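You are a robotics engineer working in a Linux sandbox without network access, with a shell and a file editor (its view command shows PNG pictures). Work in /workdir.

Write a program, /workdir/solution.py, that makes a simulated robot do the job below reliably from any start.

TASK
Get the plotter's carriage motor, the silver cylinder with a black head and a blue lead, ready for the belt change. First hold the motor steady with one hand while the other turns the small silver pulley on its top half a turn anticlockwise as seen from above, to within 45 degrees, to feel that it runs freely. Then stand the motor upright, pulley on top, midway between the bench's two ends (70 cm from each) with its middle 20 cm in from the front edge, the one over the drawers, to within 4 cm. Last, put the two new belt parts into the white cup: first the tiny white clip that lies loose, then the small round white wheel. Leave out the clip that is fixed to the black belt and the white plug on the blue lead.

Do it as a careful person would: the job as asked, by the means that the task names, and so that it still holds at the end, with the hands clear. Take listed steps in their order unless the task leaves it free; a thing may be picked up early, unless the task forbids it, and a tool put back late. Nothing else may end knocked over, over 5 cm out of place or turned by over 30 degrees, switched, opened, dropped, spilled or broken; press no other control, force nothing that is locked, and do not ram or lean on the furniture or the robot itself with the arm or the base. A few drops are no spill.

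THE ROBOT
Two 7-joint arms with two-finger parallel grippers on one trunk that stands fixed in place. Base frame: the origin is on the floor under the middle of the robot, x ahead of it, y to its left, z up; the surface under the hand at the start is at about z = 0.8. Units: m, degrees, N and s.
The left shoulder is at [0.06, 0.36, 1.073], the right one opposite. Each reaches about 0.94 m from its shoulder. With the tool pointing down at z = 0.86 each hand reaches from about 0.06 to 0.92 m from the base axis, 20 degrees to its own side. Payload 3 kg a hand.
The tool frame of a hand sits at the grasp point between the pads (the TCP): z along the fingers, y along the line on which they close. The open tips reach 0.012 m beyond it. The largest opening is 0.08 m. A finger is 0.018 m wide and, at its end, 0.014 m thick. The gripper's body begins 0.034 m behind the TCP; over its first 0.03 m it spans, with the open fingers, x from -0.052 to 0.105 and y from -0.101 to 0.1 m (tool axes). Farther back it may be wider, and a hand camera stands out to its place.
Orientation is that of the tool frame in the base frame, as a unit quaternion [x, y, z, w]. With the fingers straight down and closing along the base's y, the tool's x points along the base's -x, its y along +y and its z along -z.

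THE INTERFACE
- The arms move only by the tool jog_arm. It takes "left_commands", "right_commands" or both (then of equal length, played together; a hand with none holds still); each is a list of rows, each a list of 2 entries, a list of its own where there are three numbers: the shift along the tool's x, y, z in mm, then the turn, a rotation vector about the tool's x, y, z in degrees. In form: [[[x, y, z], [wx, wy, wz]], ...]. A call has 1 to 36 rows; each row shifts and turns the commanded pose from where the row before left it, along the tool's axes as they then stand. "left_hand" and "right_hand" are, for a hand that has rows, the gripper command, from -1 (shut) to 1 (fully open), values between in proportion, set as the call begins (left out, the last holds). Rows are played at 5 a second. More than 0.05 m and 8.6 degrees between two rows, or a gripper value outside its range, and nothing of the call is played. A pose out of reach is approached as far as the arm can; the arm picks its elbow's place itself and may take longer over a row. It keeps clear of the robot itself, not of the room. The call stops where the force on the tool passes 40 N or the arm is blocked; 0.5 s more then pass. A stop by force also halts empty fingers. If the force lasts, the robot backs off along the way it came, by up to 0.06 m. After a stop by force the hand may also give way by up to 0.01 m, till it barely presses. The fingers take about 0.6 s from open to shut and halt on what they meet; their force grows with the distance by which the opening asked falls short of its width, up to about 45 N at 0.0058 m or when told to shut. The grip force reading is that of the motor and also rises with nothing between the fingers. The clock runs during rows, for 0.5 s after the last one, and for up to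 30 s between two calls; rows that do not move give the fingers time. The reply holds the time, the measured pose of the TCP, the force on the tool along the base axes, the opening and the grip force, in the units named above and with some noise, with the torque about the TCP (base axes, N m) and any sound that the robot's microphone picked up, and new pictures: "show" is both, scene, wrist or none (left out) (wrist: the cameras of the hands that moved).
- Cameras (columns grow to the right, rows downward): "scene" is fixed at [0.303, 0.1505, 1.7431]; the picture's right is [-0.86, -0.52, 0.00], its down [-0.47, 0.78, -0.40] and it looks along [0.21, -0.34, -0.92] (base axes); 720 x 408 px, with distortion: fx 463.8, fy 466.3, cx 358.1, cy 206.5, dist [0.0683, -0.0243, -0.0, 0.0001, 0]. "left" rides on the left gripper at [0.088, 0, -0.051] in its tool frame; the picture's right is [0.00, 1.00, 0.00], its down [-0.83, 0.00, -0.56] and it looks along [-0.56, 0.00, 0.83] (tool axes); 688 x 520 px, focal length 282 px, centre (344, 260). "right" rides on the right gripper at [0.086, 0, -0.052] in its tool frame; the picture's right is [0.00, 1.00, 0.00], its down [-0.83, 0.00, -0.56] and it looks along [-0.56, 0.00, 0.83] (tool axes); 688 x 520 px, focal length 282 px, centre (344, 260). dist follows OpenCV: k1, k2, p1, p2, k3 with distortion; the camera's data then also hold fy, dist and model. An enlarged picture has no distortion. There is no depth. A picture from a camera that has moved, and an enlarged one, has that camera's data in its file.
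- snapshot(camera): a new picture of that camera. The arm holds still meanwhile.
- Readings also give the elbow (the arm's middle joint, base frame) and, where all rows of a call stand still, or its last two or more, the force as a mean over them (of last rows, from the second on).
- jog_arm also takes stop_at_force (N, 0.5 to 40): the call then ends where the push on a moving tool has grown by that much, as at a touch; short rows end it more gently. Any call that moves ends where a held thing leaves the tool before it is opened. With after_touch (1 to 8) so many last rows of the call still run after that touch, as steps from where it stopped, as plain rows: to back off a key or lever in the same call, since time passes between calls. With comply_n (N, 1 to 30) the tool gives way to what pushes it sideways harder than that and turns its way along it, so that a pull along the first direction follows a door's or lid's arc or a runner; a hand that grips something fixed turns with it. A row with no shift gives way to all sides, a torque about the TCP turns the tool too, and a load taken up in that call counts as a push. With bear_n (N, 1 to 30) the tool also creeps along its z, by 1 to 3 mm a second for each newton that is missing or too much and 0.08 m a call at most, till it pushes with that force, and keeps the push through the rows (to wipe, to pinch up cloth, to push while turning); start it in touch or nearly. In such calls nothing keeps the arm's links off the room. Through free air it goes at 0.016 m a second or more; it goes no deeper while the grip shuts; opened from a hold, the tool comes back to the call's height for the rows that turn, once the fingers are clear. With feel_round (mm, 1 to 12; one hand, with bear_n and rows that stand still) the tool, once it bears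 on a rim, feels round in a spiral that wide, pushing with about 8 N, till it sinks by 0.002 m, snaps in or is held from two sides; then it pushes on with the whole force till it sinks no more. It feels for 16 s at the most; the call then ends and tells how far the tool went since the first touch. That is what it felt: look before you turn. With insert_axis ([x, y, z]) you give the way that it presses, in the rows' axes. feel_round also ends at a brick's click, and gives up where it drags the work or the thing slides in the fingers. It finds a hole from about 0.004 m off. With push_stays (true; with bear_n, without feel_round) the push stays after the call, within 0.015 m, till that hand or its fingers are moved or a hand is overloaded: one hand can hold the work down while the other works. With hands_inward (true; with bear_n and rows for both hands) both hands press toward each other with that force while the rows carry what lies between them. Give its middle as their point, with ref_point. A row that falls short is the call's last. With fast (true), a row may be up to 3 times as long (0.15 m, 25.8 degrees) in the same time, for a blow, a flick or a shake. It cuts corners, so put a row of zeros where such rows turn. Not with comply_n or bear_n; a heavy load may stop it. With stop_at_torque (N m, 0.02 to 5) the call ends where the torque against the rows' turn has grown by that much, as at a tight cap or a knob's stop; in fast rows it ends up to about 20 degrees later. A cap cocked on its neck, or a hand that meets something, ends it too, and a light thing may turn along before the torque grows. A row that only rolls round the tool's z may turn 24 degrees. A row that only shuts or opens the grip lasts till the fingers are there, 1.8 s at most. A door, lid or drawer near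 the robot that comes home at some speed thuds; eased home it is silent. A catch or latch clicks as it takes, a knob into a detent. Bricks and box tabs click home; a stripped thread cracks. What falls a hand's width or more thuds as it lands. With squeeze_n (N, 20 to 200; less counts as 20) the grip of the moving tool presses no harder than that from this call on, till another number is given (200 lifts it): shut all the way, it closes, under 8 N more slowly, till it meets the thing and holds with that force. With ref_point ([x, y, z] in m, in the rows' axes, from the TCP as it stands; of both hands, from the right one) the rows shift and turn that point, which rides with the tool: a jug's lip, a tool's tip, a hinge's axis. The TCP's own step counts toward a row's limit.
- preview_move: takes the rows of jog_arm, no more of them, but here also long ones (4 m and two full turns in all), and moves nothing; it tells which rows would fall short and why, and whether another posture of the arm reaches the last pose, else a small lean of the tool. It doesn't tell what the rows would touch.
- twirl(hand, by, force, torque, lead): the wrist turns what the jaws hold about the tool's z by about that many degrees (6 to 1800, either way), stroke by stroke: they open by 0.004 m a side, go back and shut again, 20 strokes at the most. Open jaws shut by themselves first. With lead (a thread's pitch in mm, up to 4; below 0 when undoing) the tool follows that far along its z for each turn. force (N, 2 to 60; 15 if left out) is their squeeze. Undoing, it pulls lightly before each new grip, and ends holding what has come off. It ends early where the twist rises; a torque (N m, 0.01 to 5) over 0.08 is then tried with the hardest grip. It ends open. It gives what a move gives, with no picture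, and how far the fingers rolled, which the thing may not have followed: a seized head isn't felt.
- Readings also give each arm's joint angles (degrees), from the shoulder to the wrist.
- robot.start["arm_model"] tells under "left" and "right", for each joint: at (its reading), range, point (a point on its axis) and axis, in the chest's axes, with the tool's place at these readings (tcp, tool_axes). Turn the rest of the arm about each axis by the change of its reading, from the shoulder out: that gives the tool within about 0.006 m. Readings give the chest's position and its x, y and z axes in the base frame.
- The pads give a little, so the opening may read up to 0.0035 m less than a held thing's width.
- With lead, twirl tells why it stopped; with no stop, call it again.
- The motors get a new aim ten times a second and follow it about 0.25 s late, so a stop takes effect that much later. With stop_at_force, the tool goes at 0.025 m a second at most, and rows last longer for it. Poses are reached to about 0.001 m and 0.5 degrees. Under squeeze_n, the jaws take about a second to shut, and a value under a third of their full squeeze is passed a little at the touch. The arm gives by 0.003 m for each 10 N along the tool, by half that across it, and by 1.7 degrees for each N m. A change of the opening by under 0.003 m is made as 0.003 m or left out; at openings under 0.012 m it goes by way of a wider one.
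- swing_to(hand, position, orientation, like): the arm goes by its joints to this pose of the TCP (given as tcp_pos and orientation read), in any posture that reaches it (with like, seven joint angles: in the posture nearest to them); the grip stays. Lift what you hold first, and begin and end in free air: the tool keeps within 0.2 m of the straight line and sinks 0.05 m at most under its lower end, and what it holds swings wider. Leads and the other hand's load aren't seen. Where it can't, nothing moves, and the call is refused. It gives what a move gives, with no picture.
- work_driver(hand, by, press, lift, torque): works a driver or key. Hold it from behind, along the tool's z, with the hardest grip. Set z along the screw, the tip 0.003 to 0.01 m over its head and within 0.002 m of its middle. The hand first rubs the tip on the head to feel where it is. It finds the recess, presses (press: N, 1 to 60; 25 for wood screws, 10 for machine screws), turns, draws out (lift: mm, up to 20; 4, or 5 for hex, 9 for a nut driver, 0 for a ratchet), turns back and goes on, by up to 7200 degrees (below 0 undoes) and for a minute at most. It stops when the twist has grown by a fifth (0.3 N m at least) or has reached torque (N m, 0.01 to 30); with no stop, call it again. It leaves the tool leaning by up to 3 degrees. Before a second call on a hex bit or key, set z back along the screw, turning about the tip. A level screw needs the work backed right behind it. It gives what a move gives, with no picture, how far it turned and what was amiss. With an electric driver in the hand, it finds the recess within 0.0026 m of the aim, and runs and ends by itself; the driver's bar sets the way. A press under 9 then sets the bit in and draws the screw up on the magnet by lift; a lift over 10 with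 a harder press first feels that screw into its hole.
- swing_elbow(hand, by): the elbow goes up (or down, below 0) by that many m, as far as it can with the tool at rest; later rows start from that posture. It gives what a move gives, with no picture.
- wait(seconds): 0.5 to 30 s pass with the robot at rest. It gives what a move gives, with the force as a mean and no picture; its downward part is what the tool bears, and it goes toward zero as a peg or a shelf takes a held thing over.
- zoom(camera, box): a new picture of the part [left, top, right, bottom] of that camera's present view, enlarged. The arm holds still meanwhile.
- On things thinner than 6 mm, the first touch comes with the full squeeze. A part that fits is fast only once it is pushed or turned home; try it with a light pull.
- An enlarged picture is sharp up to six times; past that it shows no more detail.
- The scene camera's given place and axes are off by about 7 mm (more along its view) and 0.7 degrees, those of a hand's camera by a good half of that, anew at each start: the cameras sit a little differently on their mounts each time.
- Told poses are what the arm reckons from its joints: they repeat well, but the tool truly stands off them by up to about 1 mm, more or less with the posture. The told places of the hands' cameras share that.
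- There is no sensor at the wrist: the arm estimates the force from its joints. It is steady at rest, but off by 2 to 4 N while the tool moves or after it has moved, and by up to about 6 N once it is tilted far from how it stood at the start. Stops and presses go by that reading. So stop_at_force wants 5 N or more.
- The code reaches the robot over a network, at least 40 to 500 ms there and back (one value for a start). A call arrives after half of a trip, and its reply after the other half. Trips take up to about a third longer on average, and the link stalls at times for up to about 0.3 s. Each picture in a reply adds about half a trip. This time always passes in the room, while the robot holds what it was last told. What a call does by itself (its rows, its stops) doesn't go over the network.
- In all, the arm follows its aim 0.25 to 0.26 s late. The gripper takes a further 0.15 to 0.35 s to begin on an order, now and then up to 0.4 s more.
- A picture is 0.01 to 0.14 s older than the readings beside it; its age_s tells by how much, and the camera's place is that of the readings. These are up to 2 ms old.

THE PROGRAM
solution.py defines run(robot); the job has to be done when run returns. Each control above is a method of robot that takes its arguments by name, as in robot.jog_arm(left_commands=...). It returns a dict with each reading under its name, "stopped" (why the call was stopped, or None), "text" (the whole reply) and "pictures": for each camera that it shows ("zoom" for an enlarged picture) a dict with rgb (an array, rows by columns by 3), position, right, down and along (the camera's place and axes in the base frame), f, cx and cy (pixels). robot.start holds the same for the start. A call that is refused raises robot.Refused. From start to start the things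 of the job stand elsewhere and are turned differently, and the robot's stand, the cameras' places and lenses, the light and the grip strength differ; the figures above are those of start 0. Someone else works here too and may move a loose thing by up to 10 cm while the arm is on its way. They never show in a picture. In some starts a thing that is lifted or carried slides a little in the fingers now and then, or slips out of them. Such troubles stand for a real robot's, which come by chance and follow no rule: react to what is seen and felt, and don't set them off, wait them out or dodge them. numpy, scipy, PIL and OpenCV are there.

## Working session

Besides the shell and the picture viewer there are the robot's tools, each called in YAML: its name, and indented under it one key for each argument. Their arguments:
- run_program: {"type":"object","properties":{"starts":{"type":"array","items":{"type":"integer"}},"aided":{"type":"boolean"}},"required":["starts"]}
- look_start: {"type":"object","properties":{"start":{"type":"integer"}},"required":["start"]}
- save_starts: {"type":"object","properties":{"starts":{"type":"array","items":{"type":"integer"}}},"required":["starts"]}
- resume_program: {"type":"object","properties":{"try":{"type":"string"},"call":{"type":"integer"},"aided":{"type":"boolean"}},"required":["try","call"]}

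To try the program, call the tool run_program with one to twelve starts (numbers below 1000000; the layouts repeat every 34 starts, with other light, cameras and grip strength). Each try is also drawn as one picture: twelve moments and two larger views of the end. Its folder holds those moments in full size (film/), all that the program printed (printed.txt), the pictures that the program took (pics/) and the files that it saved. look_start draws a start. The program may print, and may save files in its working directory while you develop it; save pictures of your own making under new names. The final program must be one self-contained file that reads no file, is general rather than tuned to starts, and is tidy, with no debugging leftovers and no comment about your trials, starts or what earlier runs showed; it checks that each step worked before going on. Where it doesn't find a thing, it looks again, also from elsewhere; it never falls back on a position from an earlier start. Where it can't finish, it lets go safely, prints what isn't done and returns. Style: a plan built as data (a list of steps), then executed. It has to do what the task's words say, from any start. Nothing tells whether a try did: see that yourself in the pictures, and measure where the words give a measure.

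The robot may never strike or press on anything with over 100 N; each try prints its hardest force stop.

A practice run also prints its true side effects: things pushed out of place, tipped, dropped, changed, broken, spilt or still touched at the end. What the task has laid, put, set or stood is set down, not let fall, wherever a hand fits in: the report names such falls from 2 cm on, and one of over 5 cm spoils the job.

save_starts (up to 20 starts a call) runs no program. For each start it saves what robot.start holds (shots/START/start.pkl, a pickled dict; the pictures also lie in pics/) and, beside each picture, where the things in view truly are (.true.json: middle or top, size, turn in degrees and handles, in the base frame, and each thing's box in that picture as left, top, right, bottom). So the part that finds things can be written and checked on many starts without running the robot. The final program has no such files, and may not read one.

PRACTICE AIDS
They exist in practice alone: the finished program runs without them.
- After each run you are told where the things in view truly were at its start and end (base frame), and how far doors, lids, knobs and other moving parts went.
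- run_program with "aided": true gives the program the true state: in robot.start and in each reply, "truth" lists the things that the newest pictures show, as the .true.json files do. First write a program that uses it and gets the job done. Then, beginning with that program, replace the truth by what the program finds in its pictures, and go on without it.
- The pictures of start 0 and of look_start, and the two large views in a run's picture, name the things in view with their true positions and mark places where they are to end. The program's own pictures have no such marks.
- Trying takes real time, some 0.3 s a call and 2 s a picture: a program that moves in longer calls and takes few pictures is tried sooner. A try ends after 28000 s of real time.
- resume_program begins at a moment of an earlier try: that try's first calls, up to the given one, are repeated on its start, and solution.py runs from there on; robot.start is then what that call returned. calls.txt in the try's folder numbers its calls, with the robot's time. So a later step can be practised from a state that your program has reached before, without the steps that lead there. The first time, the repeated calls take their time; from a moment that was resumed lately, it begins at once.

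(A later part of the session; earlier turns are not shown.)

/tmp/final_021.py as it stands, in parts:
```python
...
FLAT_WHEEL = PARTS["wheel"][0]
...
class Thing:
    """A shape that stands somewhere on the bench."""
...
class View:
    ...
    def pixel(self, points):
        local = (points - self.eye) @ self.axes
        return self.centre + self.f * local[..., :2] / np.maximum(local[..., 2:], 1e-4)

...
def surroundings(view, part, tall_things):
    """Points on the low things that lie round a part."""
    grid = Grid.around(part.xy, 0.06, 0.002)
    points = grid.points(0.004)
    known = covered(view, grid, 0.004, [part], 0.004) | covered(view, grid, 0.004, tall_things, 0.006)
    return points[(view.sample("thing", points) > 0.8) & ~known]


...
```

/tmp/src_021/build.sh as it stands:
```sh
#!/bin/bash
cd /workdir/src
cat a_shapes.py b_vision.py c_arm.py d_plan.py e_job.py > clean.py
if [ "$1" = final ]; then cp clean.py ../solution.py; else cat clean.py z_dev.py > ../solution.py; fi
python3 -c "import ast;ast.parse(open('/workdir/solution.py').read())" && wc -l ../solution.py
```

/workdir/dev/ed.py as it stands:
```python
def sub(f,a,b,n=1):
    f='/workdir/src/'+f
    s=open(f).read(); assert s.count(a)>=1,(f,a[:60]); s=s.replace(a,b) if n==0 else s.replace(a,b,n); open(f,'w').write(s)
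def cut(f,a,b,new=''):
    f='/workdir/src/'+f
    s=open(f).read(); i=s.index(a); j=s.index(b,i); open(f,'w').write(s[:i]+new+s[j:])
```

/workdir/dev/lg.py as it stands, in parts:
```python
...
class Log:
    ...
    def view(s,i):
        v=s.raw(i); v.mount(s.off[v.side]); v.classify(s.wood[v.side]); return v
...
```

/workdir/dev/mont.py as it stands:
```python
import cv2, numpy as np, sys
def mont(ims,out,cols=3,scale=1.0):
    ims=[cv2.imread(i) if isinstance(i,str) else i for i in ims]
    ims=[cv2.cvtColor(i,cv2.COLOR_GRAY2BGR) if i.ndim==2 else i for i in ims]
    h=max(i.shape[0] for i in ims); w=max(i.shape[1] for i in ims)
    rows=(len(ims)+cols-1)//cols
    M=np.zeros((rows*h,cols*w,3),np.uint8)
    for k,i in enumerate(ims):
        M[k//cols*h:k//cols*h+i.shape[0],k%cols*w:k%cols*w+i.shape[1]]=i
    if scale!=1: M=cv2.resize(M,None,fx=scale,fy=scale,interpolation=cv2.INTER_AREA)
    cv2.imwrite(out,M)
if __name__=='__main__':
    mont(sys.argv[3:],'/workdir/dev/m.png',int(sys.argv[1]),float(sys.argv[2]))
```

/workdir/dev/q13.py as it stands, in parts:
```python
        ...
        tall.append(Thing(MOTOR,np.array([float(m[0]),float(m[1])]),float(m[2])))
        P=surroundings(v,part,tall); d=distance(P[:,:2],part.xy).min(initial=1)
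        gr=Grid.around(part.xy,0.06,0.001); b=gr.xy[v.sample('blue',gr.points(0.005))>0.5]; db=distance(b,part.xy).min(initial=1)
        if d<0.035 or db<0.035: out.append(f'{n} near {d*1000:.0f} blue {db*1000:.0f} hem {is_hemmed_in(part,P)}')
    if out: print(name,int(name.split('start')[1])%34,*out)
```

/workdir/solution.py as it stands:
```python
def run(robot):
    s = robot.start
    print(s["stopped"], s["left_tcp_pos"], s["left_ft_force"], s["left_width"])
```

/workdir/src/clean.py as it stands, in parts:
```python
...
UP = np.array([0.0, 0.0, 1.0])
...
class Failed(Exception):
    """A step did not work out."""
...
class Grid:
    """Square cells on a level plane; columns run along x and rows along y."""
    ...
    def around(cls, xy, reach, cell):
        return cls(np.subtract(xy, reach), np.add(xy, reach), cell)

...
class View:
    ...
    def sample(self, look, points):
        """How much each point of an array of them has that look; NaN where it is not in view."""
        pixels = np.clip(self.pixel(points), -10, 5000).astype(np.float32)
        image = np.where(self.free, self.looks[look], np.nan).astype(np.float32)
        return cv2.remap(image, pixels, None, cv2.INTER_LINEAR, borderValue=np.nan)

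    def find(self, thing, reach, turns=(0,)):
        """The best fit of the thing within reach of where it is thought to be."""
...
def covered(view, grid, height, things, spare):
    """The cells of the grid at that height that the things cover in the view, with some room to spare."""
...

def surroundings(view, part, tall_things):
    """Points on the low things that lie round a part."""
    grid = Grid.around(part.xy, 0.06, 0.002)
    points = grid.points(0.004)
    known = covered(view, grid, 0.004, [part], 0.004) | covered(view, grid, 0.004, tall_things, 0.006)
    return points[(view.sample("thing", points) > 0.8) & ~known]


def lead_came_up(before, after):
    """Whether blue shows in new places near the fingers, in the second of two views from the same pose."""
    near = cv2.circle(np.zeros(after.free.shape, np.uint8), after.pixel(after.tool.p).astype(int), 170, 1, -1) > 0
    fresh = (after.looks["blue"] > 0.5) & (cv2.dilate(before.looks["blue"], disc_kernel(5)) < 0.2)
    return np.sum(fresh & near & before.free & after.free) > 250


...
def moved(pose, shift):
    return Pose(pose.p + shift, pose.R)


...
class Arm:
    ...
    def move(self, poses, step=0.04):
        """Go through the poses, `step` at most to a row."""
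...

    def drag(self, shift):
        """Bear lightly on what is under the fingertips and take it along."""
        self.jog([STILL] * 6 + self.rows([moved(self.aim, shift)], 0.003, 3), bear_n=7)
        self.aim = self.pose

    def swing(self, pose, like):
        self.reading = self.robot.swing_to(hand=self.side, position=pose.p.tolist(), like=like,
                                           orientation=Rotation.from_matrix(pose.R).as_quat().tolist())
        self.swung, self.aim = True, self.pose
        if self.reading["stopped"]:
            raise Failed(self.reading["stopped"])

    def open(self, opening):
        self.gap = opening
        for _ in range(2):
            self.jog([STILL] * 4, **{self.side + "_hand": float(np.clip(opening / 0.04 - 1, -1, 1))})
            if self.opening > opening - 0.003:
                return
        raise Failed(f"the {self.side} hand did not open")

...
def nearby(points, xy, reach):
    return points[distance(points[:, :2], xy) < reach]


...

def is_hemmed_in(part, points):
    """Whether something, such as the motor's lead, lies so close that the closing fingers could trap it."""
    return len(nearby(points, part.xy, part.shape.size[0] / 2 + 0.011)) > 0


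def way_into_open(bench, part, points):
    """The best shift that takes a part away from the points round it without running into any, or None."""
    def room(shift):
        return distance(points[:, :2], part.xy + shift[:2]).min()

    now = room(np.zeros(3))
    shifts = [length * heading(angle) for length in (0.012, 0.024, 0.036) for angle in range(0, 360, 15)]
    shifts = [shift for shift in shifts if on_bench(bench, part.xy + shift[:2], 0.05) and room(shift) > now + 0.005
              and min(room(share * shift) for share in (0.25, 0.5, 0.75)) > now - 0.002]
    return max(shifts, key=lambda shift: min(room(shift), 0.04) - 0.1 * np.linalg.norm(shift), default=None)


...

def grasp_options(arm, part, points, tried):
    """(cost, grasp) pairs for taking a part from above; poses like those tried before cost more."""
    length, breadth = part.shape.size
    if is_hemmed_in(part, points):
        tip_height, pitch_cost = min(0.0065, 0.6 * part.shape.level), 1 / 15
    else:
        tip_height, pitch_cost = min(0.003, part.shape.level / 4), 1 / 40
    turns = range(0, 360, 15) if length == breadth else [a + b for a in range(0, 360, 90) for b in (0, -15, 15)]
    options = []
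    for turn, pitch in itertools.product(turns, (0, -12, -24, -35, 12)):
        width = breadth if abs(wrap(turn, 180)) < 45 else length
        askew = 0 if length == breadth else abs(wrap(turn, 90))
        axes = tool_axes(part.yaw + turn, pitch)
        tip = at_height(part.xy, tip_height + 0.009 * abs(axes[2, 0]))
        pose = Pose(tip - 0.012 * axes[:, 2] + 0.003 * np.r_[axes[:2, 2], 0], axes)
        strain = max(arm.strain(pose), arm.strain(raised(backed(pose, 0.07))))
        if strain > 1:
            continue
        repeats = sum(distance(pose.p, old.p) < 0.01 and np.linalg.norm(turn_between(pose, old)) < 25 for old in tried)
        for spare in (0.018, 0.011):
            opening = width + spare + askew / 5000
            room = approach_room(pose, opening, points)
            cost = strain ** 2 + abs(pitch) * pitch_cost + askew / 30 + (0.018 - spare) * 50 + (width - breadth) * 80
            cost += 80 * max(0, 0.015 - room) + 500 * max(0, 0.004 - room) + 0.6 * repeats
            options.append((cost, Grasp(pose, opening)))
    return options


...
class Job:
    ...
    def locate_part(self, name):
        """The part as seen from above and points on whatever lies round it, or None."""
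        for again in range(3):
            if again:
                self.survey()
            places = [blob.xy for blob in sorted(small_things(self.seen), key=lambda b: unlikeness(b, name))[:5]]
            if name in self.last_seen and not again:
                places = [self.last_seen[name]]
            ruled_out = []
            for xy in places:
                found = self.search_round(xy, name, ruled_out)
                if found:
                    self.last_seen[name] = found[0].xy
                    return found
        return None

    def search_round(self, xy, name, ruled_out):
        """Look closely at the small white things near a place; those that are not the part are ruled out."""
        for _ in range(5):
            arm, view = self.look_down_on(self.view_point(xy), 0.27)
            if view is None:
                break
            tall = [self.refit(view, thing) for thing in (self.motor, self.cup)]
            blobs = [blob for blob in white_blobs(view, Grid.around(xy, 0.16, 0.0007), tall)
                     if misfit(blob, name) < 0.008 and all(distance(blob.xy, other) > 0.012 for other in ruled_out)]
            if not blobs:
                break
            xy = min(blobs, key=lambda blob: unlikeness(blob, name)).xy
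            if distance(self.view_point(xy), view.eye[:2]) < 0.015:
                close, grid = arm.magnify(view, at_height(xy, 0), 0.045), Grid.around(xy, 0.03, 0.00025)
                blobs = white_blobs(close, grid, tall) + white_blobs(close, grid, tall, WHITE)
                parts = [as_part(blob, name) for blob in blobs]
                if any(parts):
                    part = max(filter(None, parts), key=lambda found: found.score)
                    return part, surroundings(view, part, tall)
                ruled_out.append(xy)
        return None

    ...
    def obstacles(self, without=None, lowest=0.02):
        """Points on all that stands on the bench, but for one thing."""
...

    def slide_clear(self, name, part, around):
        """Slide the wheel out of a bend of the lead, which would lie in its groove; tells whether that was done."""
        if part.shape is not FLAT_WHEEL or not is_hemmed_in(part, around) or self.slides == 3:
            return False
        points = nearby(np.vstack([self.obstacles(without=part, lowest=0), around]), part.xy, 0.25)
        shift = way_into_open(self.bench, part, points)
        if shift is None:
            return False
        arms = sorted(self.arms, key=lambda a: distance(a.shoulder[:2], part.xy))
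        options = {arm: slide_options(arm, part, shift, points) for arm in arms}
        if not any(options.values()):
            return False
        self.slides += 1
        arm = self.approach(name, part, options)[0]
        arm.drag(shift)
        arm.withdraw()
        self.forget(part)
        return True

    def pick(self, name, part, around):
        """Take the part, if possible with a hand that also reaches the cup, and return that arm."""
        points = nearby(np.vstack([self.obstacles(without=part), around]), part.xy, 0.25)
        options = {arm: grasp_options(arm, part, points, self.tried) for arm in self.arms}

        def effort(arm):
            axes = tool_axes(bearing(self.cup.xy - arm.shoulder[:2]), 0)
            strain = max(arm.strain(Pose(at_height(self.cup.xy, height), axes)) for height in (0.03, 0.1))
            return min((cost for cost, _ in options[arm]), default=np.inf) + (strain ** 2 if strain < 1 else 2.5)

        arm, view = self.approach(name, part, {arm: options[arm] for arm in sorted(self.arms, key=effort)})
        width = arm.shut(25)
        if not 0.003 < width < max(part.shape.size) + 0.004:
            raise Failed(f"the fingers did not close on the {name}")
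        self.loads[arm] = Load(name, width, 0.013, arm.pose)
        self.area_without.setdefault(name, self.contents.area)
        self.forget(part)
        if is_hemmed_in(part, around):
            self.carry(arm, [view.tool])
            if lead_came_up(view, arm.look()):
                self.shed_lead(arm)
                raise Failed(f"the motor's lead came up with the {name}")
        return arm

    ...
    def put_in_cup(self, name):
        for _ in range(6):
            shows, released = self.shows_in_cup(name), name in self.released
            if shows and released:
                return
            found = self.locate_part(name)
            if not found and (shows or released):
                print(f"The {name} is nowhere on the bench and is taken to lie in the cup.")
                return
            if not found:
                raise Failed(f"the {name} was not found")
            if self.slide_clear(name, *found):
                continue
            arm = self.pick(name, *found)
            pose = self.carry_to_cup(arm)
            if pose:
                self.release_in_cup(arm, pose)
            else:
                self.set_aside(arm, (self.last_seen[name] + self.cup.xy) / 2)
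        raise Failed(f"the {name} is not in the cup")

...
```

```bash
cp /tmp/final_021.py /workdir/solution.py; cd /workdir/dev; python3 lg.py 4 0.55 rgb,thing,blue,dark 022_start2070:144 018_start1077:143; python3 - <<'E'
from lg import *
g=Log('022_start2070'); v=g.view(144)
part=Thing(FLAT_WHEEL,np.array([0.6062,0.2452]))
P=surroundings(v,part,[]); print(P)
for p in P[:4]:
    u=v.pixel(p).round().astype(int); print(v.rgb[u[1],u[0]], v.rgb[u[1]-30,u[0]-30], {k:round(float(l[u[1],u[0]]),2) for k,l in v.looks.items()})
E
```

```text
[[0.6082 0.2252 0.804 ]
 [0.6102 0.2252 0.804 ]
 [0.6062 0.2272 0.804 ]
 [0.6082 0.2272 0.804 ]
 [0.6102 0.2272 0.804 ]
 [0.6122 0.2292 0.804 ]]
[74 62 43] [160 148 119] {'light': 4.27, 'thing': 0.84, 'near thing': 1.0, 'white': 0.0, 'shaded white': 0.0, 'dark': 0.0, 'blue': 0.0}
[76 64 45] [160 148 119] {'light': 4.28, 'thing': 0.82, 'near thing': 1.0, 'white': 0.0, 'shaded white': 0.0, 'dark': 0.0, 'blue': 0.0}
[69 59 41] [158 147 117] {'light': 4.2, 'thing': 0.82, 'near thing': 1.0, 'white': 0.0, 'shaded white': 0.0, 'dark': 0.0, 'blue': 0.0}
[66 55 36] [159 148 119] {'light': 4.15, 'thing': 1.0, 'near thing': 1.0, 'white': 0.0, 'shaded white': 0.0, 'dark': 0.0, 'blue': 0.0}
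```

```bash
cd /workdir/dev; PYTHONPATH=. python3 - <<'E'
from ed import *
cut('b_vision.py','def surroundings(view','def lead_came_up','''# A part, with points on the low things that lie round it and points on the motor's lead near it.
Find = namedtuple("Find", "part around lead")


def with_surroundings(view, part, tall_things):
    grid = Grid.around(part.xy, 0.06, 0.002)
    points = grid.points(0.004)
    known = covered(view, grid, 0.004, [part], 0.004) | covered(view, grid, 0.004, tall_things, 0.006)
    return Find(part, points[(view.sample("thing", points) > 0.8) & ~known], points[view.sample("blue", points) > 0.4])


''')
cut('d_plan.py','def is_hemmed_in','def way_into_open','''def is_hemmed_in(find):
    """Whether the motor's lead lies so close to the part that the closing fingers could trap it."""
    return len(nearby(find.lead, find.part.xy, find.part.shape.size[0] / 2 + 0.011)) > 0


''')
sub('d_plan.py','''def grasp_options(arm, part, points, tried):
    """(cost, grasp) pairs for taking a part from above; poses like those tried before cost more."""
    length, breadth = part.shape.size
    if is_hemmed_in(part, points):''','''def grasp_options(arm, find, points, tried):
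    """(cost, grasp) pairs for taking a part from above; poses like those tried before cost more."""
    part = find.part
    length, breadth = part.shape.size
    if is_hemmed_in(find):''')
cut('c_arm.py','    def drag(self, shift):','    def swing(','''    def drag(self, shift):
        """Press lightly on what is just under the fingertips and take it along."""
        pressed = moved(self.aim, -0.004 * UP)
        self.move([pressed], step=0.001)
        self.move([moved(pressed, shift)], step=0.003)

''')
sub('e_job.py','''        """The part as seen from above and points on whatever lies round it, or None."""''','''        """The part as seen from above, with whatever lies round it, or None."""''')
sub('e_job.py','''                found = self.search_round(xy, name, ruled_out)
                if found:
                    self.last_seen[name] = found[0].xy
                    return found
''','''                find = self.search_round(xy, name, ruled_out)
                if find:
                    self.last_seen[name] = find.part.xy
                    return find
''')
sub('e_job.py','''                    part = max(filter(None, parts), key=lambda found: found.score)
                    return part, surroundings(view, part, tall)
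''','''                    return with_surroundings(view, max(filter(None, parts), key=lambda part: part.score), tall)
''')
sub('e_job.py','''    def slide_clear(self, name, part, around):''','''    def slide_clear(self, name, find):''')
sub('e_job.py','''        if part.shape is not FLAT_WHEEL or not is_hemmed_in(part, around) or self.slides == 3:
            return False
        points = nearby(np.vstack([self.obstacles(without=part, lowest=0), around]), part.xy, 0.25)''','''        part = find.part
        if part.shape is not FLAT_WHEEL or not is_hemmed_in(find) or self.slides == 3:
            return False
        points = nearby(np.vstack([self.obstacles(without=part, lowest=0), find.lead]), part.xy, 0.25)''')
sub('e_job.py','''    def pick(self, name, part, around):''','''    def pick(self, name, find):''')
sub('e_job.py','''        points = nearby(np.vstack([self.obstacles(without=part), around]), part.xy, 0.25)
        options = {arm: grasp_options(arm, part, points, self.tried) for arm in self.arms}''','''        part = find.part
        points = nearby(np.vstack([self.obstacles(without=part), find.around]), part.xy, 0.25)
        options = {arm: grasp_options(arm, find, points, self.tried) for arm in self.arms}''')
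sub('e_job.py','if is_hemmed_in(part, around):','if is_hemmed_in(find):')
sub('e_job.py','''            found = self.locate_part(name)
            if not found and (shows or released):''','''            find = self.locate_part(name)
            if not find and (shows or released):''')
sub('e_job.py','''            if not found:
                raise Failed(f"the {name} was not found")
            if self.slide_clear(name, *found):
                continue
            arm = self.pick(name, *found)''','''            if not find:
                raise Failed(f"the {name} was not found")
            if self.slide_clear(name, find):
                continue
            arm = self.pick(name, find)''')
E
python3 - <<'E'
s=open('/workdir/dev/q13.py').read()
s=s.replace("P=surroundings(v,part,tall);","F=with_surroundings(v,part,tall); P=F.around;").replace("gr=Grid.around(part.xy,0.06,0.001); b=gr.xy[v.sample('blue',gr.points(0.005))>0.5];","b=F.lead[:,:2];").replace("is_hemmed_in(part,P)","is_hemmed_in(F)").replace("hem {","n{len(nearby(F.lead,part.xy,0.0228))} hem {")
open('/workdir/dev/q13.py','w').write(s)
E
python3 q13.py 012 013 014 016 017 018 022; cd ../src; ./build.sh; awk 'length>120' clean.py
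```

```text
012_start11 11 wheel near 34 blue 35 n0 hem False
012_start13 13 wheel near 32 blue 33 n0 hem False
012_start21 21 clip near 20 blue 1000 n0 hem False
012_start22 22 wheel near 35 blue 36 n0 hem False
012_start27 27 clip near 25 blue 1000 n0 hem False wheel near 17 blue 13 n14 hem True
013_start57 23 wheel near 18 blue 16 n8 hem True
014_start1007 21 clip near 20 blue 1000 n0 hem False
014_start1008 22 wheel near 35 blue 36 n0 hem False
014_start1009 23 wheel near 17 blue 16 n11 hem True
014_start1010 24 wheel near 28 blue 30 n0 hem False
016_start1025 5 wheel near 18 blue 14 n6 hem True
016_start1044 24 wheel near 17 blue 14 n11 hem True
016_start1047 27 wheel near 17 blue 14 n13 hem True
016_start1049 29 wheel near 18 blue 4 n11 hem True
016_start1083 29 wheel near 18 blue 2 n21 hem True
016_start1117 29 wheel near 18 blue 2 n20 hem True
017_start1009 23 wheel near 18 blue 15 n9 hem True
017_start1059 5 wheel near 28 blue 29 n0 hem False
017_start1063 9 wheel near 22 blue 22 n2 hem True
017_start1077 23 wheel near 18 blue 15 n12 hem True
017_start1078 24 wheel near 30 blue 30 n0 hem False
017_start1081 27 clip near 27 blue 1000 n0 hem False wheel near 17 blue 13 n14 hem True
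017_start1151 29 wheel near 20 blue 22 n4 hem True
018_start1043 23 wheel near 17 blue 16 n11 hem True
018_start1063 9 wheel near 22 blue 22 n2 hem True
018_start1077 23 wheel near 18 blue 16 n11 hem True
018_start1081 27 clip near 25 blue 1000 n0 hem False wheel near 17 blue 13 n20 hem True
018_start1111 23 wheel near 17 blue 16 n11 hem True
018_start1151 29 wheel near 18 blue 20 n9 hem True
022_start2070 30 wheel near 17 blue 1000 n0 hem False
1590 ../solution.py
```

```bash
cd /workdir/src; ls -la; cat build.sh; wc -l *.py; grep -n "def drag" -A32 c_arm.py; grep -n "def slide_clear" -A45 e_job.py
```

```text
total 172
drwxr-xr-x 2 agent agent  4096 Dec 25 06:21 .
drwxr-xr-x 8 agent agent  4096 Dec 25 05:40 ..
-rw-r--r-- 1 agent agent  7222 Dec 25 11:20 a_shapes.py
-rw-r--r-- 1 agent agent 18331 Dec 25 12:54 b_vision.py
-rwxr-xr-x 1 agent agent   292 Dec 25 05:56 build.sh
-rw-r--r-- 1 agent agent  9431 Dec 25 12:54 c_arm.py
-rw-r--r-- 1 agent agent 69869 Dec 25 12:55 clean.py
-rw-r--r-- 1 agent agent  9637 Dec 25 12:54 d_plan.py
-rw-r--r-- 1 agent agent 25248 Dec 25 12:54 e_job.py
-rw-r--r-- 1 agent agent  4399 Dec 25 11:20 z_dev.py
#!/bin/bash
cd /workdir/src
cat a_shapes.py b_vision.py c_arm.py d_plan.py e_job.py > clean.py
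if [ "$1" = final ]; then cp clean.py ../solution.py; else cat clean.py z_dev.py > ../solution.py; fi
python3 -c "import ast;ast.parse(open('/workdir/solution.py').read())" && wc -l ../solution.py
   192 a_shapes.py
   357 b_vision.py
   231 c_arm.py
  1525 clean.py
   191 d_plan.py
   554 e_job.py
    65 z_dev.py
  3115 total
133:    def drag(self, shift):
134-        """Press lightly on what is just under the fingertips and take it along."""
135-        pressed = moved(self.aim, -0.004 * UP)
136-        self.move([pressed], step=0.001)
137-        self.move([moved(pressed, shift)], step=0.003)
138-
139-    def swing(self, pose, like):
140-        self.reading = self.robot.swing_to(hand=self.side, position=pose.p.tolist(), like=like,
141-                                           orientation=Rotation.from_matrix(pose.R).as_quat().tolist())
142-        self.swung, self.aim = True, self.pose
143-        if self.reading["stopped"]:
144-            raise Failed(self.reading["stopped"])
145-
146-    def open(self, opening):
147-        self.gap = opening
148-        for _ in range(2):
149-            self.jog([STILL] * 4, **{self.side + "_hand": float(np.clip(opening / 0.04 - 1, -1, 1))})
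150-            if self.opening > opening - 0.003:
151-                return
152-        raise Failed(f"the {self.side} hand did not open")
153-
154-    def shut(self, squeeze):
155-        self.jog([STILL] * 8, squeeze_n=squeeze, **{self.side + "_hand": -1})
156-        return self.opening
157-
158-    def withdraw(self):
159-        """Back out the way the fingers point, and rise to the safe height."""
160-        if not self.is_high():
161-            back = backed(self.aim, 0.07)
162-            self.move([back, raised(back)], step=0.02)
163-
164-    def park(self):
165-        self.withdraw()
366:    def slide_clear(self, name, find):
367-        """Slide the wheel out of a bend of the lead, which would lie in its groove; tells whether that was done."""
368-        part = find.part
369-        if part.shape is not FLAT_WHEEL or not is_hemmed_in(find) or self.slides == 3:
370-            return False
371-        points = nearby(np.vstack([self.obstacles(without=part, lowest=0), find.lead]), part.xy, 0.25)
372-        shift = way_into_open(self.bench, part, points)
373-        if shift is None:
374-            return False
375-        arms = sorted(self.arms, key=lambda a: distance(a.shoulder[:2], part.xy))
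376-        options = {arm: slide_options(arm, part, shift, points) for arm in arms}
377-        if not any(options.values()):
378-            return False
379-        self.slides += 1
380-        arm = self.approach(name, part, options)[0]
381-        arm.drag(shift)
382-        arm.withdraw()
383-        self.forget(part)
384-        return True
385-
386-    def pick(self, name, find):
387-        """Take the part, if possible with a hand that also reaches the cup, and return that arm."""
388-        part = find.part
389-        points = nearby(np.vstack([self.obstacles(without=part), find.around]), part.xy, 0.25)
390-        options = {arm: grasp_options(arm, find, points, self.tried) for arm in self.arms}
391-
392-        def effort(arm):
393-            axes = tool_axes(bearing(self.cup.xy - arm.shoulder[:2]), 0)
394-            strain = max(arm.strain(Pose(at_height(self.cup.xy, height), axes)) for height in (0.03, 0.1))
395-            return min((cost for cost, _ in options[arm]), default=np.inf) + (strain ** 2 if strain < 1 else 2.5)
396-
397-        arm, view = self.approach(name, part, {arm: options[arm] for arm in sorted(self.arms, key=effort)})
398-        width = arm.shut(25)
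399-        if not 0.003 < width < max(part.shape.size) + 0.004:
400-            raise Failed(f"the fingers did not close on the {name}")
401-        self.loads[arm] = Load(name, width, 0.013, arm.pose)
402-        self.area_without.setdefault(name, self.contents.area)
403-        self.forget(part)
404-        if is_hemmed_in(find):
405-            self.carry(arm, [view.tool])
406-            if lead_came_up(view, arm.look()):
407-                self.shed_lead(arm)
408-                raise Failed(f"the motor's lead came up with the {name}")
409-        return arm
410-
411-    def shed_lead(self, arm):
```

run_program:
  starts: [1145,1179,1115,1149,2070]
  aided: true

```text
start 1145: the program ran to its end; ended at 356 s after 219 calls; force stops 0; side effects: none; picture: runs/024_start1145/film.png
truly, at the start (base frame, m): carriage motor middle [0.647, -0.016, 0.859], turned -90.0 degrees; motor pulley middle [0.633, -0.006, 0.92], turned to -0.0 degrees (shut 0.0, open 360.0); service bench top [0.67, 0.02, 0.8], turned -90.0 degrees; spare belt clip middle [0.763, -0.106, 0.81], turned -28.0 degrees; rinsing cup middle [0.564, -0.265, 0.828], turned 139.0 degrees; spare idler pulley middle [0.551, 0.118, 0.807], turned -2.0 degrees; motor lead plug middle [0.492, 0.119, 0.806], turned 90.0 degrees; right mount screw middle [0.64, -0.024, 0.908], turned -90.0 degrees; left mount screw middle [0.627, 0.016, 0.908], turned -90.0 degrees; tension spring middle [0.686, -0.03, 0.912], turned -90.0 degrees; star screwdriver middle [0.484, -0.4, 0.813], turned -90.0 degrees; motor lead middle [0.61, 0.097, 0.803]; rear mount screw middle [0.664, 0.008, 0.908], turned -90.0 degrees; sponge middle [0.685, 0.3, 0.816]; felt oiler middle [0.628,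 -0.455, 0.807], turned -87.0 degrees; foam swab middle [0.547, -0.483, 0.806], turned -90.0 degrees
truly, at the end (base frame, m): carriage motor middle [0.551, 0.013, 0.859], turned -91.0 degrees; motor pulley middle [0.537, 0.023, 0.92], turned to 177.4 degrees (shut 0.0, open 360.0); service bench top [0.67, 0.02, 0.8], turned -90.0 degrees; spare belt clip middle [0.572, -0.25, 0.814], turned -30.0 degrees; rinsing cup middle [0.564, -0.265, 0.828], turned 139.0 degrees; spare idler pulley middle [0.564, -0.275, 0.811], turned -30.0 degrees; cover screw middle [0.52, -0.603, 0.807], turned -135.0 degrees; steel parts dish middle [0.53, -0.6, 0.813], turned -90.0 degrees; cover screw middle [0.54, -0.619, 0.807], turned 100.0 degrees; foam swab middle [0.547, -0.483, 0.806], turned -90.0 degrees; star screwdriver middle [0.484, -0.4, 0.813], turned -90.0 degrees
truly, parts that move: motor pulley turns from 0 (shut) to 360 (open) degrees: -0 at the start, -3.7 to 177.4 on the way, 177.4 at the end; middle bench drawer slides from 0 (shut) to 330 (open) mm: 0 at the start, 0 to 0 on the way, 0 at the end; volts dial turns from 0 (shut) to 240 (open) degrees: 0 at the start, 0 to 0 on the way, 0 at the end; tester power switch turns from -12 (shut) to 12 (open) degrees: -12 at the start, -12 to -12 on the way, -12 at the end; right bench drawer slides from 0 (shut) to 330 (open) mm: 0 at the start, 0 to 0 on the way, 0 at the end
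The job is done.
clock 356 calls 220 real 731

start 1179: the program ran to its end; ended at 378 s after 197 calls; force stops 0; side effects: none; picture: runs/024_start1179/film.png
truly, at the start (base frame, m): carriage motor middle [0.647, -0.016, 0.859], turned -90.0 degrees; motor pulley middle [0.633, -0.006, 0.92], turned to -0.0 degrees (shut 0.0, open 360.0); service bench top [0.67, 0.02, 0.8], turned -90.0 degrees; spare belt clip middle [0.763, -0.106, 0.81], turned -28.0 degrees; rinsing cup middle [0.564, -0.265, 0.828], turned 139.0 degrees; spare idler pulley middle [0.551, 0.118, 0.807], turned -2.0 degrees; right mount screw middle [0.64, -0.024, 0.908], turned -90.0 degrees; star screwdriver middle [0.484, -0.4, 0.813], turned -90.0 degrees; tension spring middle [0.686, -0.03, 0.912], turned -90.0 degrees; left mount screw middle [0.627, 0.016, 0.908], turned -90.0 degrees; rear mount screw middle [0.664, 0.008, 0.908], turned -90.0 degrees; felt oiler middle [0.628, -0.455, 0.807], turned -87.0 degrees; foam swab middle [0.547, -0.483, 0.806], turned -90.0 degrees; motor lead plug middle [0.492, 0.119, 0.806], turned 90.0 degrees; motor lead middle [0.61, 0.097, 0.803]; dusting brush middle [0.845, -0.172, 0.804], turned -82.0 degrees
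truly, at the end (base frame, m): carriage motor middle [0.547, 0.011, 0.859], turned -90.0 degrees; motor pulley middle [0.532, 0.021, 0.92], turned to 180.1 degrees (shut 0.0, open 360.0); service bench top [0.67, 0.02, 0.8], turned -90.0 degrees; rinsing cup middle [0.564, -0.265, 0.828], turned 139.0 degrees; spare idler pulley middle [0.563, -0.264, 0.832], turned -20.0 degrees; cover screw middle [0.52, -0.603, 0.807], turned -135.0 degrees; steel parts dish middle [0.53, -0.6, 0.813], turned -90.0 degrees; cover screw middle [0.539, -0.578, 0.807], turned -130.0 degrees; cover screw middle [0.54, -0.619, 0.807], turned 100.0 degrees; foam swab middle [0.547, -0.483, 0.806], turned -90.0 degrees; star screwdriver middle [0.484, -0.4, 0.813], turned -90.0 degrees
truly, parts that move: motor pulley turns from 0 (shut) to 360 (open) degrees: -0 at the start, -0 to 180.1 on the way, 180.1 at the end; volts dial turns from 0 (shut) to 240 (open) degrees: 0 at the start, 0 to 0 on the way, 0 at the end; tester power switch turns from -12 (shut) to 12 (open) degrees: -12 at the start, -12 to -12 on the way, -12 at the end; middle bench drawer slides from 0 (shut) to 330 (open) mm: 0 at the start, 0 to 0 on the way, 0 at the end; right bench drawer slides from 0 (shut) to 330 (open) mm: 0 at the start, 0 to 0 on the way, 0 at the end
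The job is done.
clock 378 calls 198 real 722

start 1115: the program ran to its end; ended at 367 s after 193 calls; force stops 0; side effects: none; picture: runs/024_start1115/film.png
truly, at the start (base frame, m): carriage motor middle [0.647, -0.066, 0.859], turned -90.0 degrees; motor pulley middle [0.633, -0.056, 0.92], turned to -0.0 degrees (shut 0.0, open 360.0); service bench top [0.67, -0.03, 0.8], turned -90.0 degrees; spare belt clip middle [0.614, -0.409, 0.81], turned -17.0 degrees; rinsing cup middle [0.541, -0.301, 0.828], turned 114.0 degrees; spare idler pulley middle [0.551, 0.076, 0.807], turned -15.0 degrees; star screwdriver middle [0.484, -0.45, 0.813], turned -90.0 degrees; motor lead plug middle [0.491, 0.068, 0.806], turned 88.0 degrees; left mount screw middle [0.627, -0.034, 0.908], turned -90.0 degrees; right mount screw middle [0.64, -0.074, 0.908], turned -90.0 degrees; motor lead middle [0.61, 0.047, 0.803]; tension spring middle [0.686, -0.08, 0.912], turned -90.0 degrees; foam swab middle [0.547, -0.533, 0.806], turned -90.0 degrees; felt oiler middle [0.628, -0.505, 0.807], turned -87.0 degrees; right bench drawer middle [0.509, -0.451, 0.691], slid to 0.0 (shut 0.0, open 0.33); cover screw middle [0.539, -0.628, 0.807], turned -130.0 degrees
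truly, at the end (base frame, m): carriage motor middle [0.552, -0.036, 0.859], turned -90.0 degrees; motor pulley middle [0.538, -0.026, 0.92], turned to 175.6 degrees (shut 0.0, open 360.0); service bench top [0.67, -0.03, 0.8], turned -90.0 degrees; spare belt clip middle [0.539, -0.316, 0.814], turned -10.0 degrees; rinsing cup middle [0.541, -0.302, 0.828], turned 114.0 degrees; spare idler pulley middle [0.541, -0.293, 0.811], turned -44.0 degrees; star screwdriver middle [0.484, -0.45, 0.813], turned -90.0 degrees; cover screw middle [0.52, -0.653, 0.807], turned -135.0 degrees; foam swab middle [0.547, -0.533, 0.806], turned -90.0 degrees; steel parts dish middle [0.53, -0.65, 0.813], turned -90.0 degrees; cover screw middle [0.539, -0.628, 0.807], turned -130.0 degrees; felt oiler middle [0.628, -0.505, 0.807], turned -87.0 degrees
truly, parts that move: motor pulley turns from 0 (shut) to 360 (open) degrees: -0 at the start, -0.6 to 175.6 on the way, 175.6 at the end; right bench drawer slides from 0 (shut) to 330 (open) mm: 0 at the start, 0 to 0 on the way, 0 at the end; volts dial turns from 0 (shut) to 240 (open) degrees: 0 at the start, 0 to 0 on the way, 0 at the end; tester power switch turns from -12 (shut) to 12 (open) degrees: -12 at the start, -12 to -12 on the way, -12 at the end; middle bench drawer slides from 0 (shut) to 330 (open) mm: 0 at the start, 0 to 0 on the way, 0 at the end
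The job is done.
clock 367 calls 194 real 714

start 1149: the program ran to its end; ended at 340 s after 215 calls; force stops 0; side effects: none; picture: runs/024_start1149/film.png
truly, at the start (base frame, m): carriage motor middle [0.648, -0.066, 0.859], turned -90.0 degrees; motor pulley middle [0.633, -0.056, 0.92], turned to -0.0 degrees (shut 0.0, open 360.0); service bench top [0.67, -0.03, 0.8], turned -90.0 degrees; spare belt clip middle [0.614, -0.409, 0.81], turned -17.0 degrees; rinsing cup middle [0.541, -0.301, 0.828], turned 114.0 degrees; spare idler pulley middle [0.551, 0.076, 0.807], turned -15.0 degrees; left mount screw middle [0.627, -0.034, 0.908], turned -90.0 degrees; star screwdriver middle [0.484, -0.45, 0.813], turned -90.0 degrees; rear mount screw middle [0.664, -0.042, 0.908], turned -90.0 degrees; right mount screw middle [0.64, -0.074, 0.908], turned -90.0 degrees; tension spring middle [0.686, -0.079, 0.912], turned -90.0 degrees; motor lead plug middle [0.491, 0.068, 0.806], turned 88.0 degrees; foam swab middle [0.548, -0.533, 0.806], turned -90.0 degrees; motor lead middle [0.61, 0.047, 0.803]; felt oiler middle [0.628, -0.505, 0.807], turned -87.0 degrees; sponge middle [0.685, 0.25, 0.816]
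truly, at the end (base frame, m): carriage motor middle [0.55, -0.04, 0.859], turned -91.0 degrees; motor pulley middle [0.536, -0.029, 0.92], turned to 179.4 degrees (shut 0.0, open 360.0); service bench top [0.67, -0.03, 0.8], turned -90.0 degrees; spare belt clip middle [0.535, -0.319, 0.814], turned -3.0 degrees; rinsing cup middle [0.54, -0.301, 0.828], turned 118.0 degrees; spare idler pulley middle [0.547, -0.295, 0.814], turned 43.0 degrees; star screwdriver middle [0.484, -0.45, 0.813], turned -90.0 degrees; cover screw middle [0.52, -0.653, 0.807], turned -135.0 degrees; foam swab middle [0.548, -0.533, 0.806], turned -90.0 degrees; steel parts dish middle [0.53, -0.65, 0.813], turned -90.0 degrees; cover screw middle [0.539, -0.628, 0.807], turned -130.0 degrees; cover screw middle [0.54, -0.669, 0.807], turned 100.0 degrees; felt oiler middle [0.628, -0.505, 0.807], turned -87.0 degrees
truly, parts that move: motor pulley turns from 0 (shut) to 360 (open) degrees: -0 at the start, -0.3 to 179.4 on the way, 179.4 at the end; volts dial turns from 0 (shut) to 240 (open) degrees: 0 at the start, 0 to 0 on the way, 0 at the end; tester power switch turns from -12 (shut) to 12 (open) degrees: -12 at the start, -12 to -12 on the way, -12 at the end; middle bench drawer slides from 0 (shut) to 330 (open) mm: 0 at the start, 0 to 0 on the way, 0 at the end; left bench drawer slides from 0 (shut) to 330 (open) mm: 0 at the start, 0 to 0 on the way, 0 at the end
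put the wheel into the cup: stopped in row 31 (right hand): the held thing left the tool; the commanded pose is now the measured one
The job is done.
clock 340 calls 216 real 696

start 2070: the program ran to its end; ended at 368 s after 195 calls; force stops 0; side effects: none; picture: runs/024_start2070/film.png
truly, at the start (base frame, m): carriage motor middle [0.697, -0.066, 0.859], turned -90.0 degrees; motor pulley middle [0.683, -0.056, 0.92], turned to -0.0 degrees (shut 0.0, open 360.0); service bench top [0.72, -0.03, 0.8], turned -90.0 degrees; spare belt clip middle [0.524, -0.329, 0.81], turned -141.0 degrees; rinsing cup middle [0.613, -0.29, 0.828], turned -87.0 degrees; spare idler pulley middle [0.606, 0.245, 0.807], turned -80.0 degrees; motor lead plug middle [0.542, 0.069, 0.806], turned 90.0 degrees; left mount screw middle [0.677, -0.034, 0.908], turned -90.0 degrees; right mount screw middle [0.69, -0.074, 0.908], turned -90.0 degrees; star screwdriver middle [0.534, -0.45, 0.813], turned -90.0 degrees; rear mount screw middle [0.714, -0.042, 0.908], turned -90.0 degrees; tension spring middle [0.736, -0.08, 0.912], turned -90.0 degrees; motor lead middle [0.661, 0.048, 0.803]; sponge middle [0.735, 0.25, 0.816]; foam swab middle [0.597, -0.533, 0.806], turned -90.0 degrees; felt oiler middle [0.678, -0.505, 0.807], turned -87.0 degrees
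truly, at the end (base frame, m): carriage motor middle [0.603, -0.037, 0.859], turned -90.0 degrees; motor pulley middle [0.589, -0.027, 0.92], turned to 179.6 degrees (shut 0.0, open 360.0); service bench top [0.72, -0.03, 0.8], turned -90.0 degrees; spare belt clip middle [0.605, -0.295, 0.808], turned 53.0 degrees; rinsing cup middle [0.614, -0.289, 0.828], turned -87.0 degrees; spare idler pulley middle [0.621, -0.278, 0.811], turned -60.0 degrees; star screwdriver middle [0.534, -0.45, 0.813], turned -90.0 degrees; cover screw middle [0.57, -0.653, 0.807], turned -135.0 degrees; foam swab middle [0.597, -0.533, 0.806], turned -90.0 degrees; steel parts dish middle [0.58, -0.65, 0.813], turned -90.0 degrees
truly, parts that move: motor pulley turns from 0 (shut) to 360 (open) degrees: -0 at the start, -0.1 to 179.6 on the way, 179.6 at the end; volts dial turns from 0 (shut) to 240 (open) degrees: 0 at the start, 0 to 0 on the way, 0 at the end; tester power switch turns from -12 (shut) to 12 (open) degrees: -12 at the start, -12 to -12 on the way, -12 at the end; middle bench drawer slides from 0 (shut) to 330 (open) mm: 0 at the start, 0 to 0 on the way, 0 at the end
put the wheel into the cup: the wheel is no longer where it was
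The job is done.
clock 368 calls 196 real 668
```

```bash
cd /workdir; for r in 1145 1179 1115 1149 2070; do echo "== $r"; awk '/locate_part _ wheel/{f=1} f' runs/024_start$r/log.txt | grep -E "way_into|drag|slide_clear|lead_came|TRUTH spare idler|STOP|RAISED" | cut -c1-220 | uniq | head -30; done
```

```text
== 1145
[166 250s] way_into_open ([0.34  0.018],[1. 0.]) T(0.5493,0.1241,90,s0.90) <2332> -> [0.0093 0.0348 0.    ] 
[176 275s]    TRUTH spare idler pulley [0.559, 0.154, 0.807] -5.0 0 moved 35
[176 275s] drag left [0.0093 0.0348 0.    ] -> None at P(0.559,0.155,0.826,f-120,p0) w 0.0000 F [-1.2, -3.1, 6.1]
[177 278s] slide_clear _ wheel (T(0.5493,0.1241,90,s0.90),<214>,<77>) -> True 
[192 298s] slide_clear _ wheel (T(0.5594,0.1543,90,s0.98),<176>,<65>) -> False 
[203 331s]    TRUTH spare idler pulley [0.661, -0.199, 0.877] -26.0 13 moved 375
[204 333s]    TRUTH spare idler pulley [0.567, -0.264, 0.876] -29.0 15 moved 114
[206 336s]    TRUTH spare idler pulley [0.563, -0.273, 0.827] -30.0 15 moved 50
[207 337s]    TRUTH spare idler pulley [0.564, -0.275, 0.811] -30.0 0 moved 16
== 1179
[144 261s] way_into_open ([0.338 0.018],[1. 0.]) T(0.5534,0.1192,165,s0.86) <2296> -> [0.    0.036 0.   ] 
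[154 290s]    TRUTH spare idler pulley [0.55, 0.156, 0.807] -6.0 0 moved 36
[154 290s] drag left [0.    0.036 0.   ] -> None at P(0.550,0.153,0.826,f-120,p0) w 0.0000 F [0.2, -3.0, 8.1]
[155 293s] slide_clear _ wheel (T(0.5534,0.1192,165,s0.86),<195>,<70>) -> True 
[170 314s] slide_clear _ wheel (T(0.5499,0.1561,90,s0.95),<135>,<58>) -> False 
[181 351s]    TRUTH spare idler pulley [0.607, -0.234, 0.871] -19.0 0 moved 399
[182 352s]    TRUTH spare idler pulley [0.56, -0.268, 0.871] -20.0 0 moved 58
[184 356s]    TRUTH spare idler pulley [0.563, -0.264, 0.832] -20.0 0 moved 40
== 1115
[144 260s] way_into_open ([ 0.342 -0.032],[1. 0.]) T(0.5493,0.0784,90,s0.85) <2723> -> [0.0093 0.0348 0.    ] 
[154 287s]    TRUTH spare idler pulley [0.56, 0.11, 0.807] -19.0 0 moved 34
[154 287s] drag left [0.0093 0.0348 0.    ] -> None at P(0.560,0.111,0.826,f-60,p0) w 0.0000 F [-1.2, -3.2, 5.2]
[155 290s] slide_clear _ wheel (T(0.5493,0.0784,90,s0.85),<210>,<63>) -> True 
[168 305s] slide_clear _ wheel (T(0.5575,0.1095,90,s0.98),<164>,<58>) -> False 
[177 336s]    TRUTH spare idler pulley [0.637, -0.247, 0.877] -40.0 13 moved 372
[178 339s]    TRUTH spare idler pulley [0.539, -0.306, 0.88] -43.0 15 moved 114
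[180 343s]    TRUTH spare idler pulley [0.541, -0.29, 0.827] -43.0 15 moved 55
[181 344s]    TRUTH spare idler pulley [0.541, -0.293, 0.811] -44.0 0 moved 16
== 1149
[144 215s] way_into_open ([ 0.34  -0.036],[1. 0.]) T(0.5491,0.0758,135,s0.85) <2575> -> [0.0093 0.0348 0.    ] 
[154 241s]    TRUTH spare idler pulley [0.56, 0.109, 0.807] -17.0 0 moved 34
[154 241s] drag left [0.0093 0.0348 0.    ] -> None at P(0.561,0.108,0.826,f-61,p0) w 0.0000 F [0.8, -1.7, 7.6]
[155 243s] slide_clear _ wheel (T(0.5491,0.0758,135,s0.85),<224>,<94>) -> True 
[168 256s] slide_clear _ wheel (T(0.5588,0.1086,90,s0.98),<150>,<48>) -> False 
[175 274s]    TRUTH spare idler pulley [0.558, 0.109, 0.807] -18.0 0 moved 2
[177 282s]    TRUTH spare idler pulley [0.704, -0.188, 0.81] 11.0 108 moved 331
[177 282s] STOP stopped in row 31 (right hand): the held thing left the tool; the commanded pose is now the measured one
[177 282s] carry RAISED Failed('stopped in row 31 (right hand): the held thing left the tool; the commanded pose is now the measured one')
[177 282s] carry_to RAISED Failed('stopped in row 31 (right hand): the held thing left the tool; the commanded pose is now the measured one')
[191 294s] slide_clear _ wheel (T(0.7029,-0.1902,180,s0.93),[],[]) -> False 
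[198 309s]    TRUTH spare idler pulley [0.704, -0.189, 0.812] 0.0 90 moved 2
[200 314s]    TRUTH spare idler pulley [0.536, -0.303, 0.887] 40.0 90 moved 216
[202 318s]    TRUTH spare idler pulley [0.548, -0.294, 0.829] 40.0 90 moved 60
[203 319s]    TRUTH spare idler pulley [0.547, -0.295, 0.814] 42.0 104 moved 15
== 2070
[143 259s] slide_clear _ wheel (T(0.6060,0.2452,90,s0.92),<7>,[]) -> False 
[149 277s]    TRUTH spare idler pulley [0.55, 0.319, 0.807] -69.0 0 moved 93
[150 277s] pick RAISED Failed('the wheel is no longer where it was')
[168 304s] slide_clear _ wheel (T(0.5505,0.3195,135,s0.88),<7>,[]) -> False 
[177 327s]    TRUTH spare idler pulley [0.552, 0.319, 0.807] -69.0 0 moved 2
[179 338s]    TRUTH spare idler pulley [0.539, -0.148, 0.871] -77.0 7 moved 472
[180 341s]    TRUTH spare idler pulley [0.614, -0.295, 0.876] -79.0 9 moved 165
[182 345s]    TRUTH spare idler pulley [0.615, -0.279, 0.832] -79.0 9 moved 46
[183 347s]    TRUTH spare idler pulley [0.621, -0.278, 0.811] -60.0 0 moved 22
```

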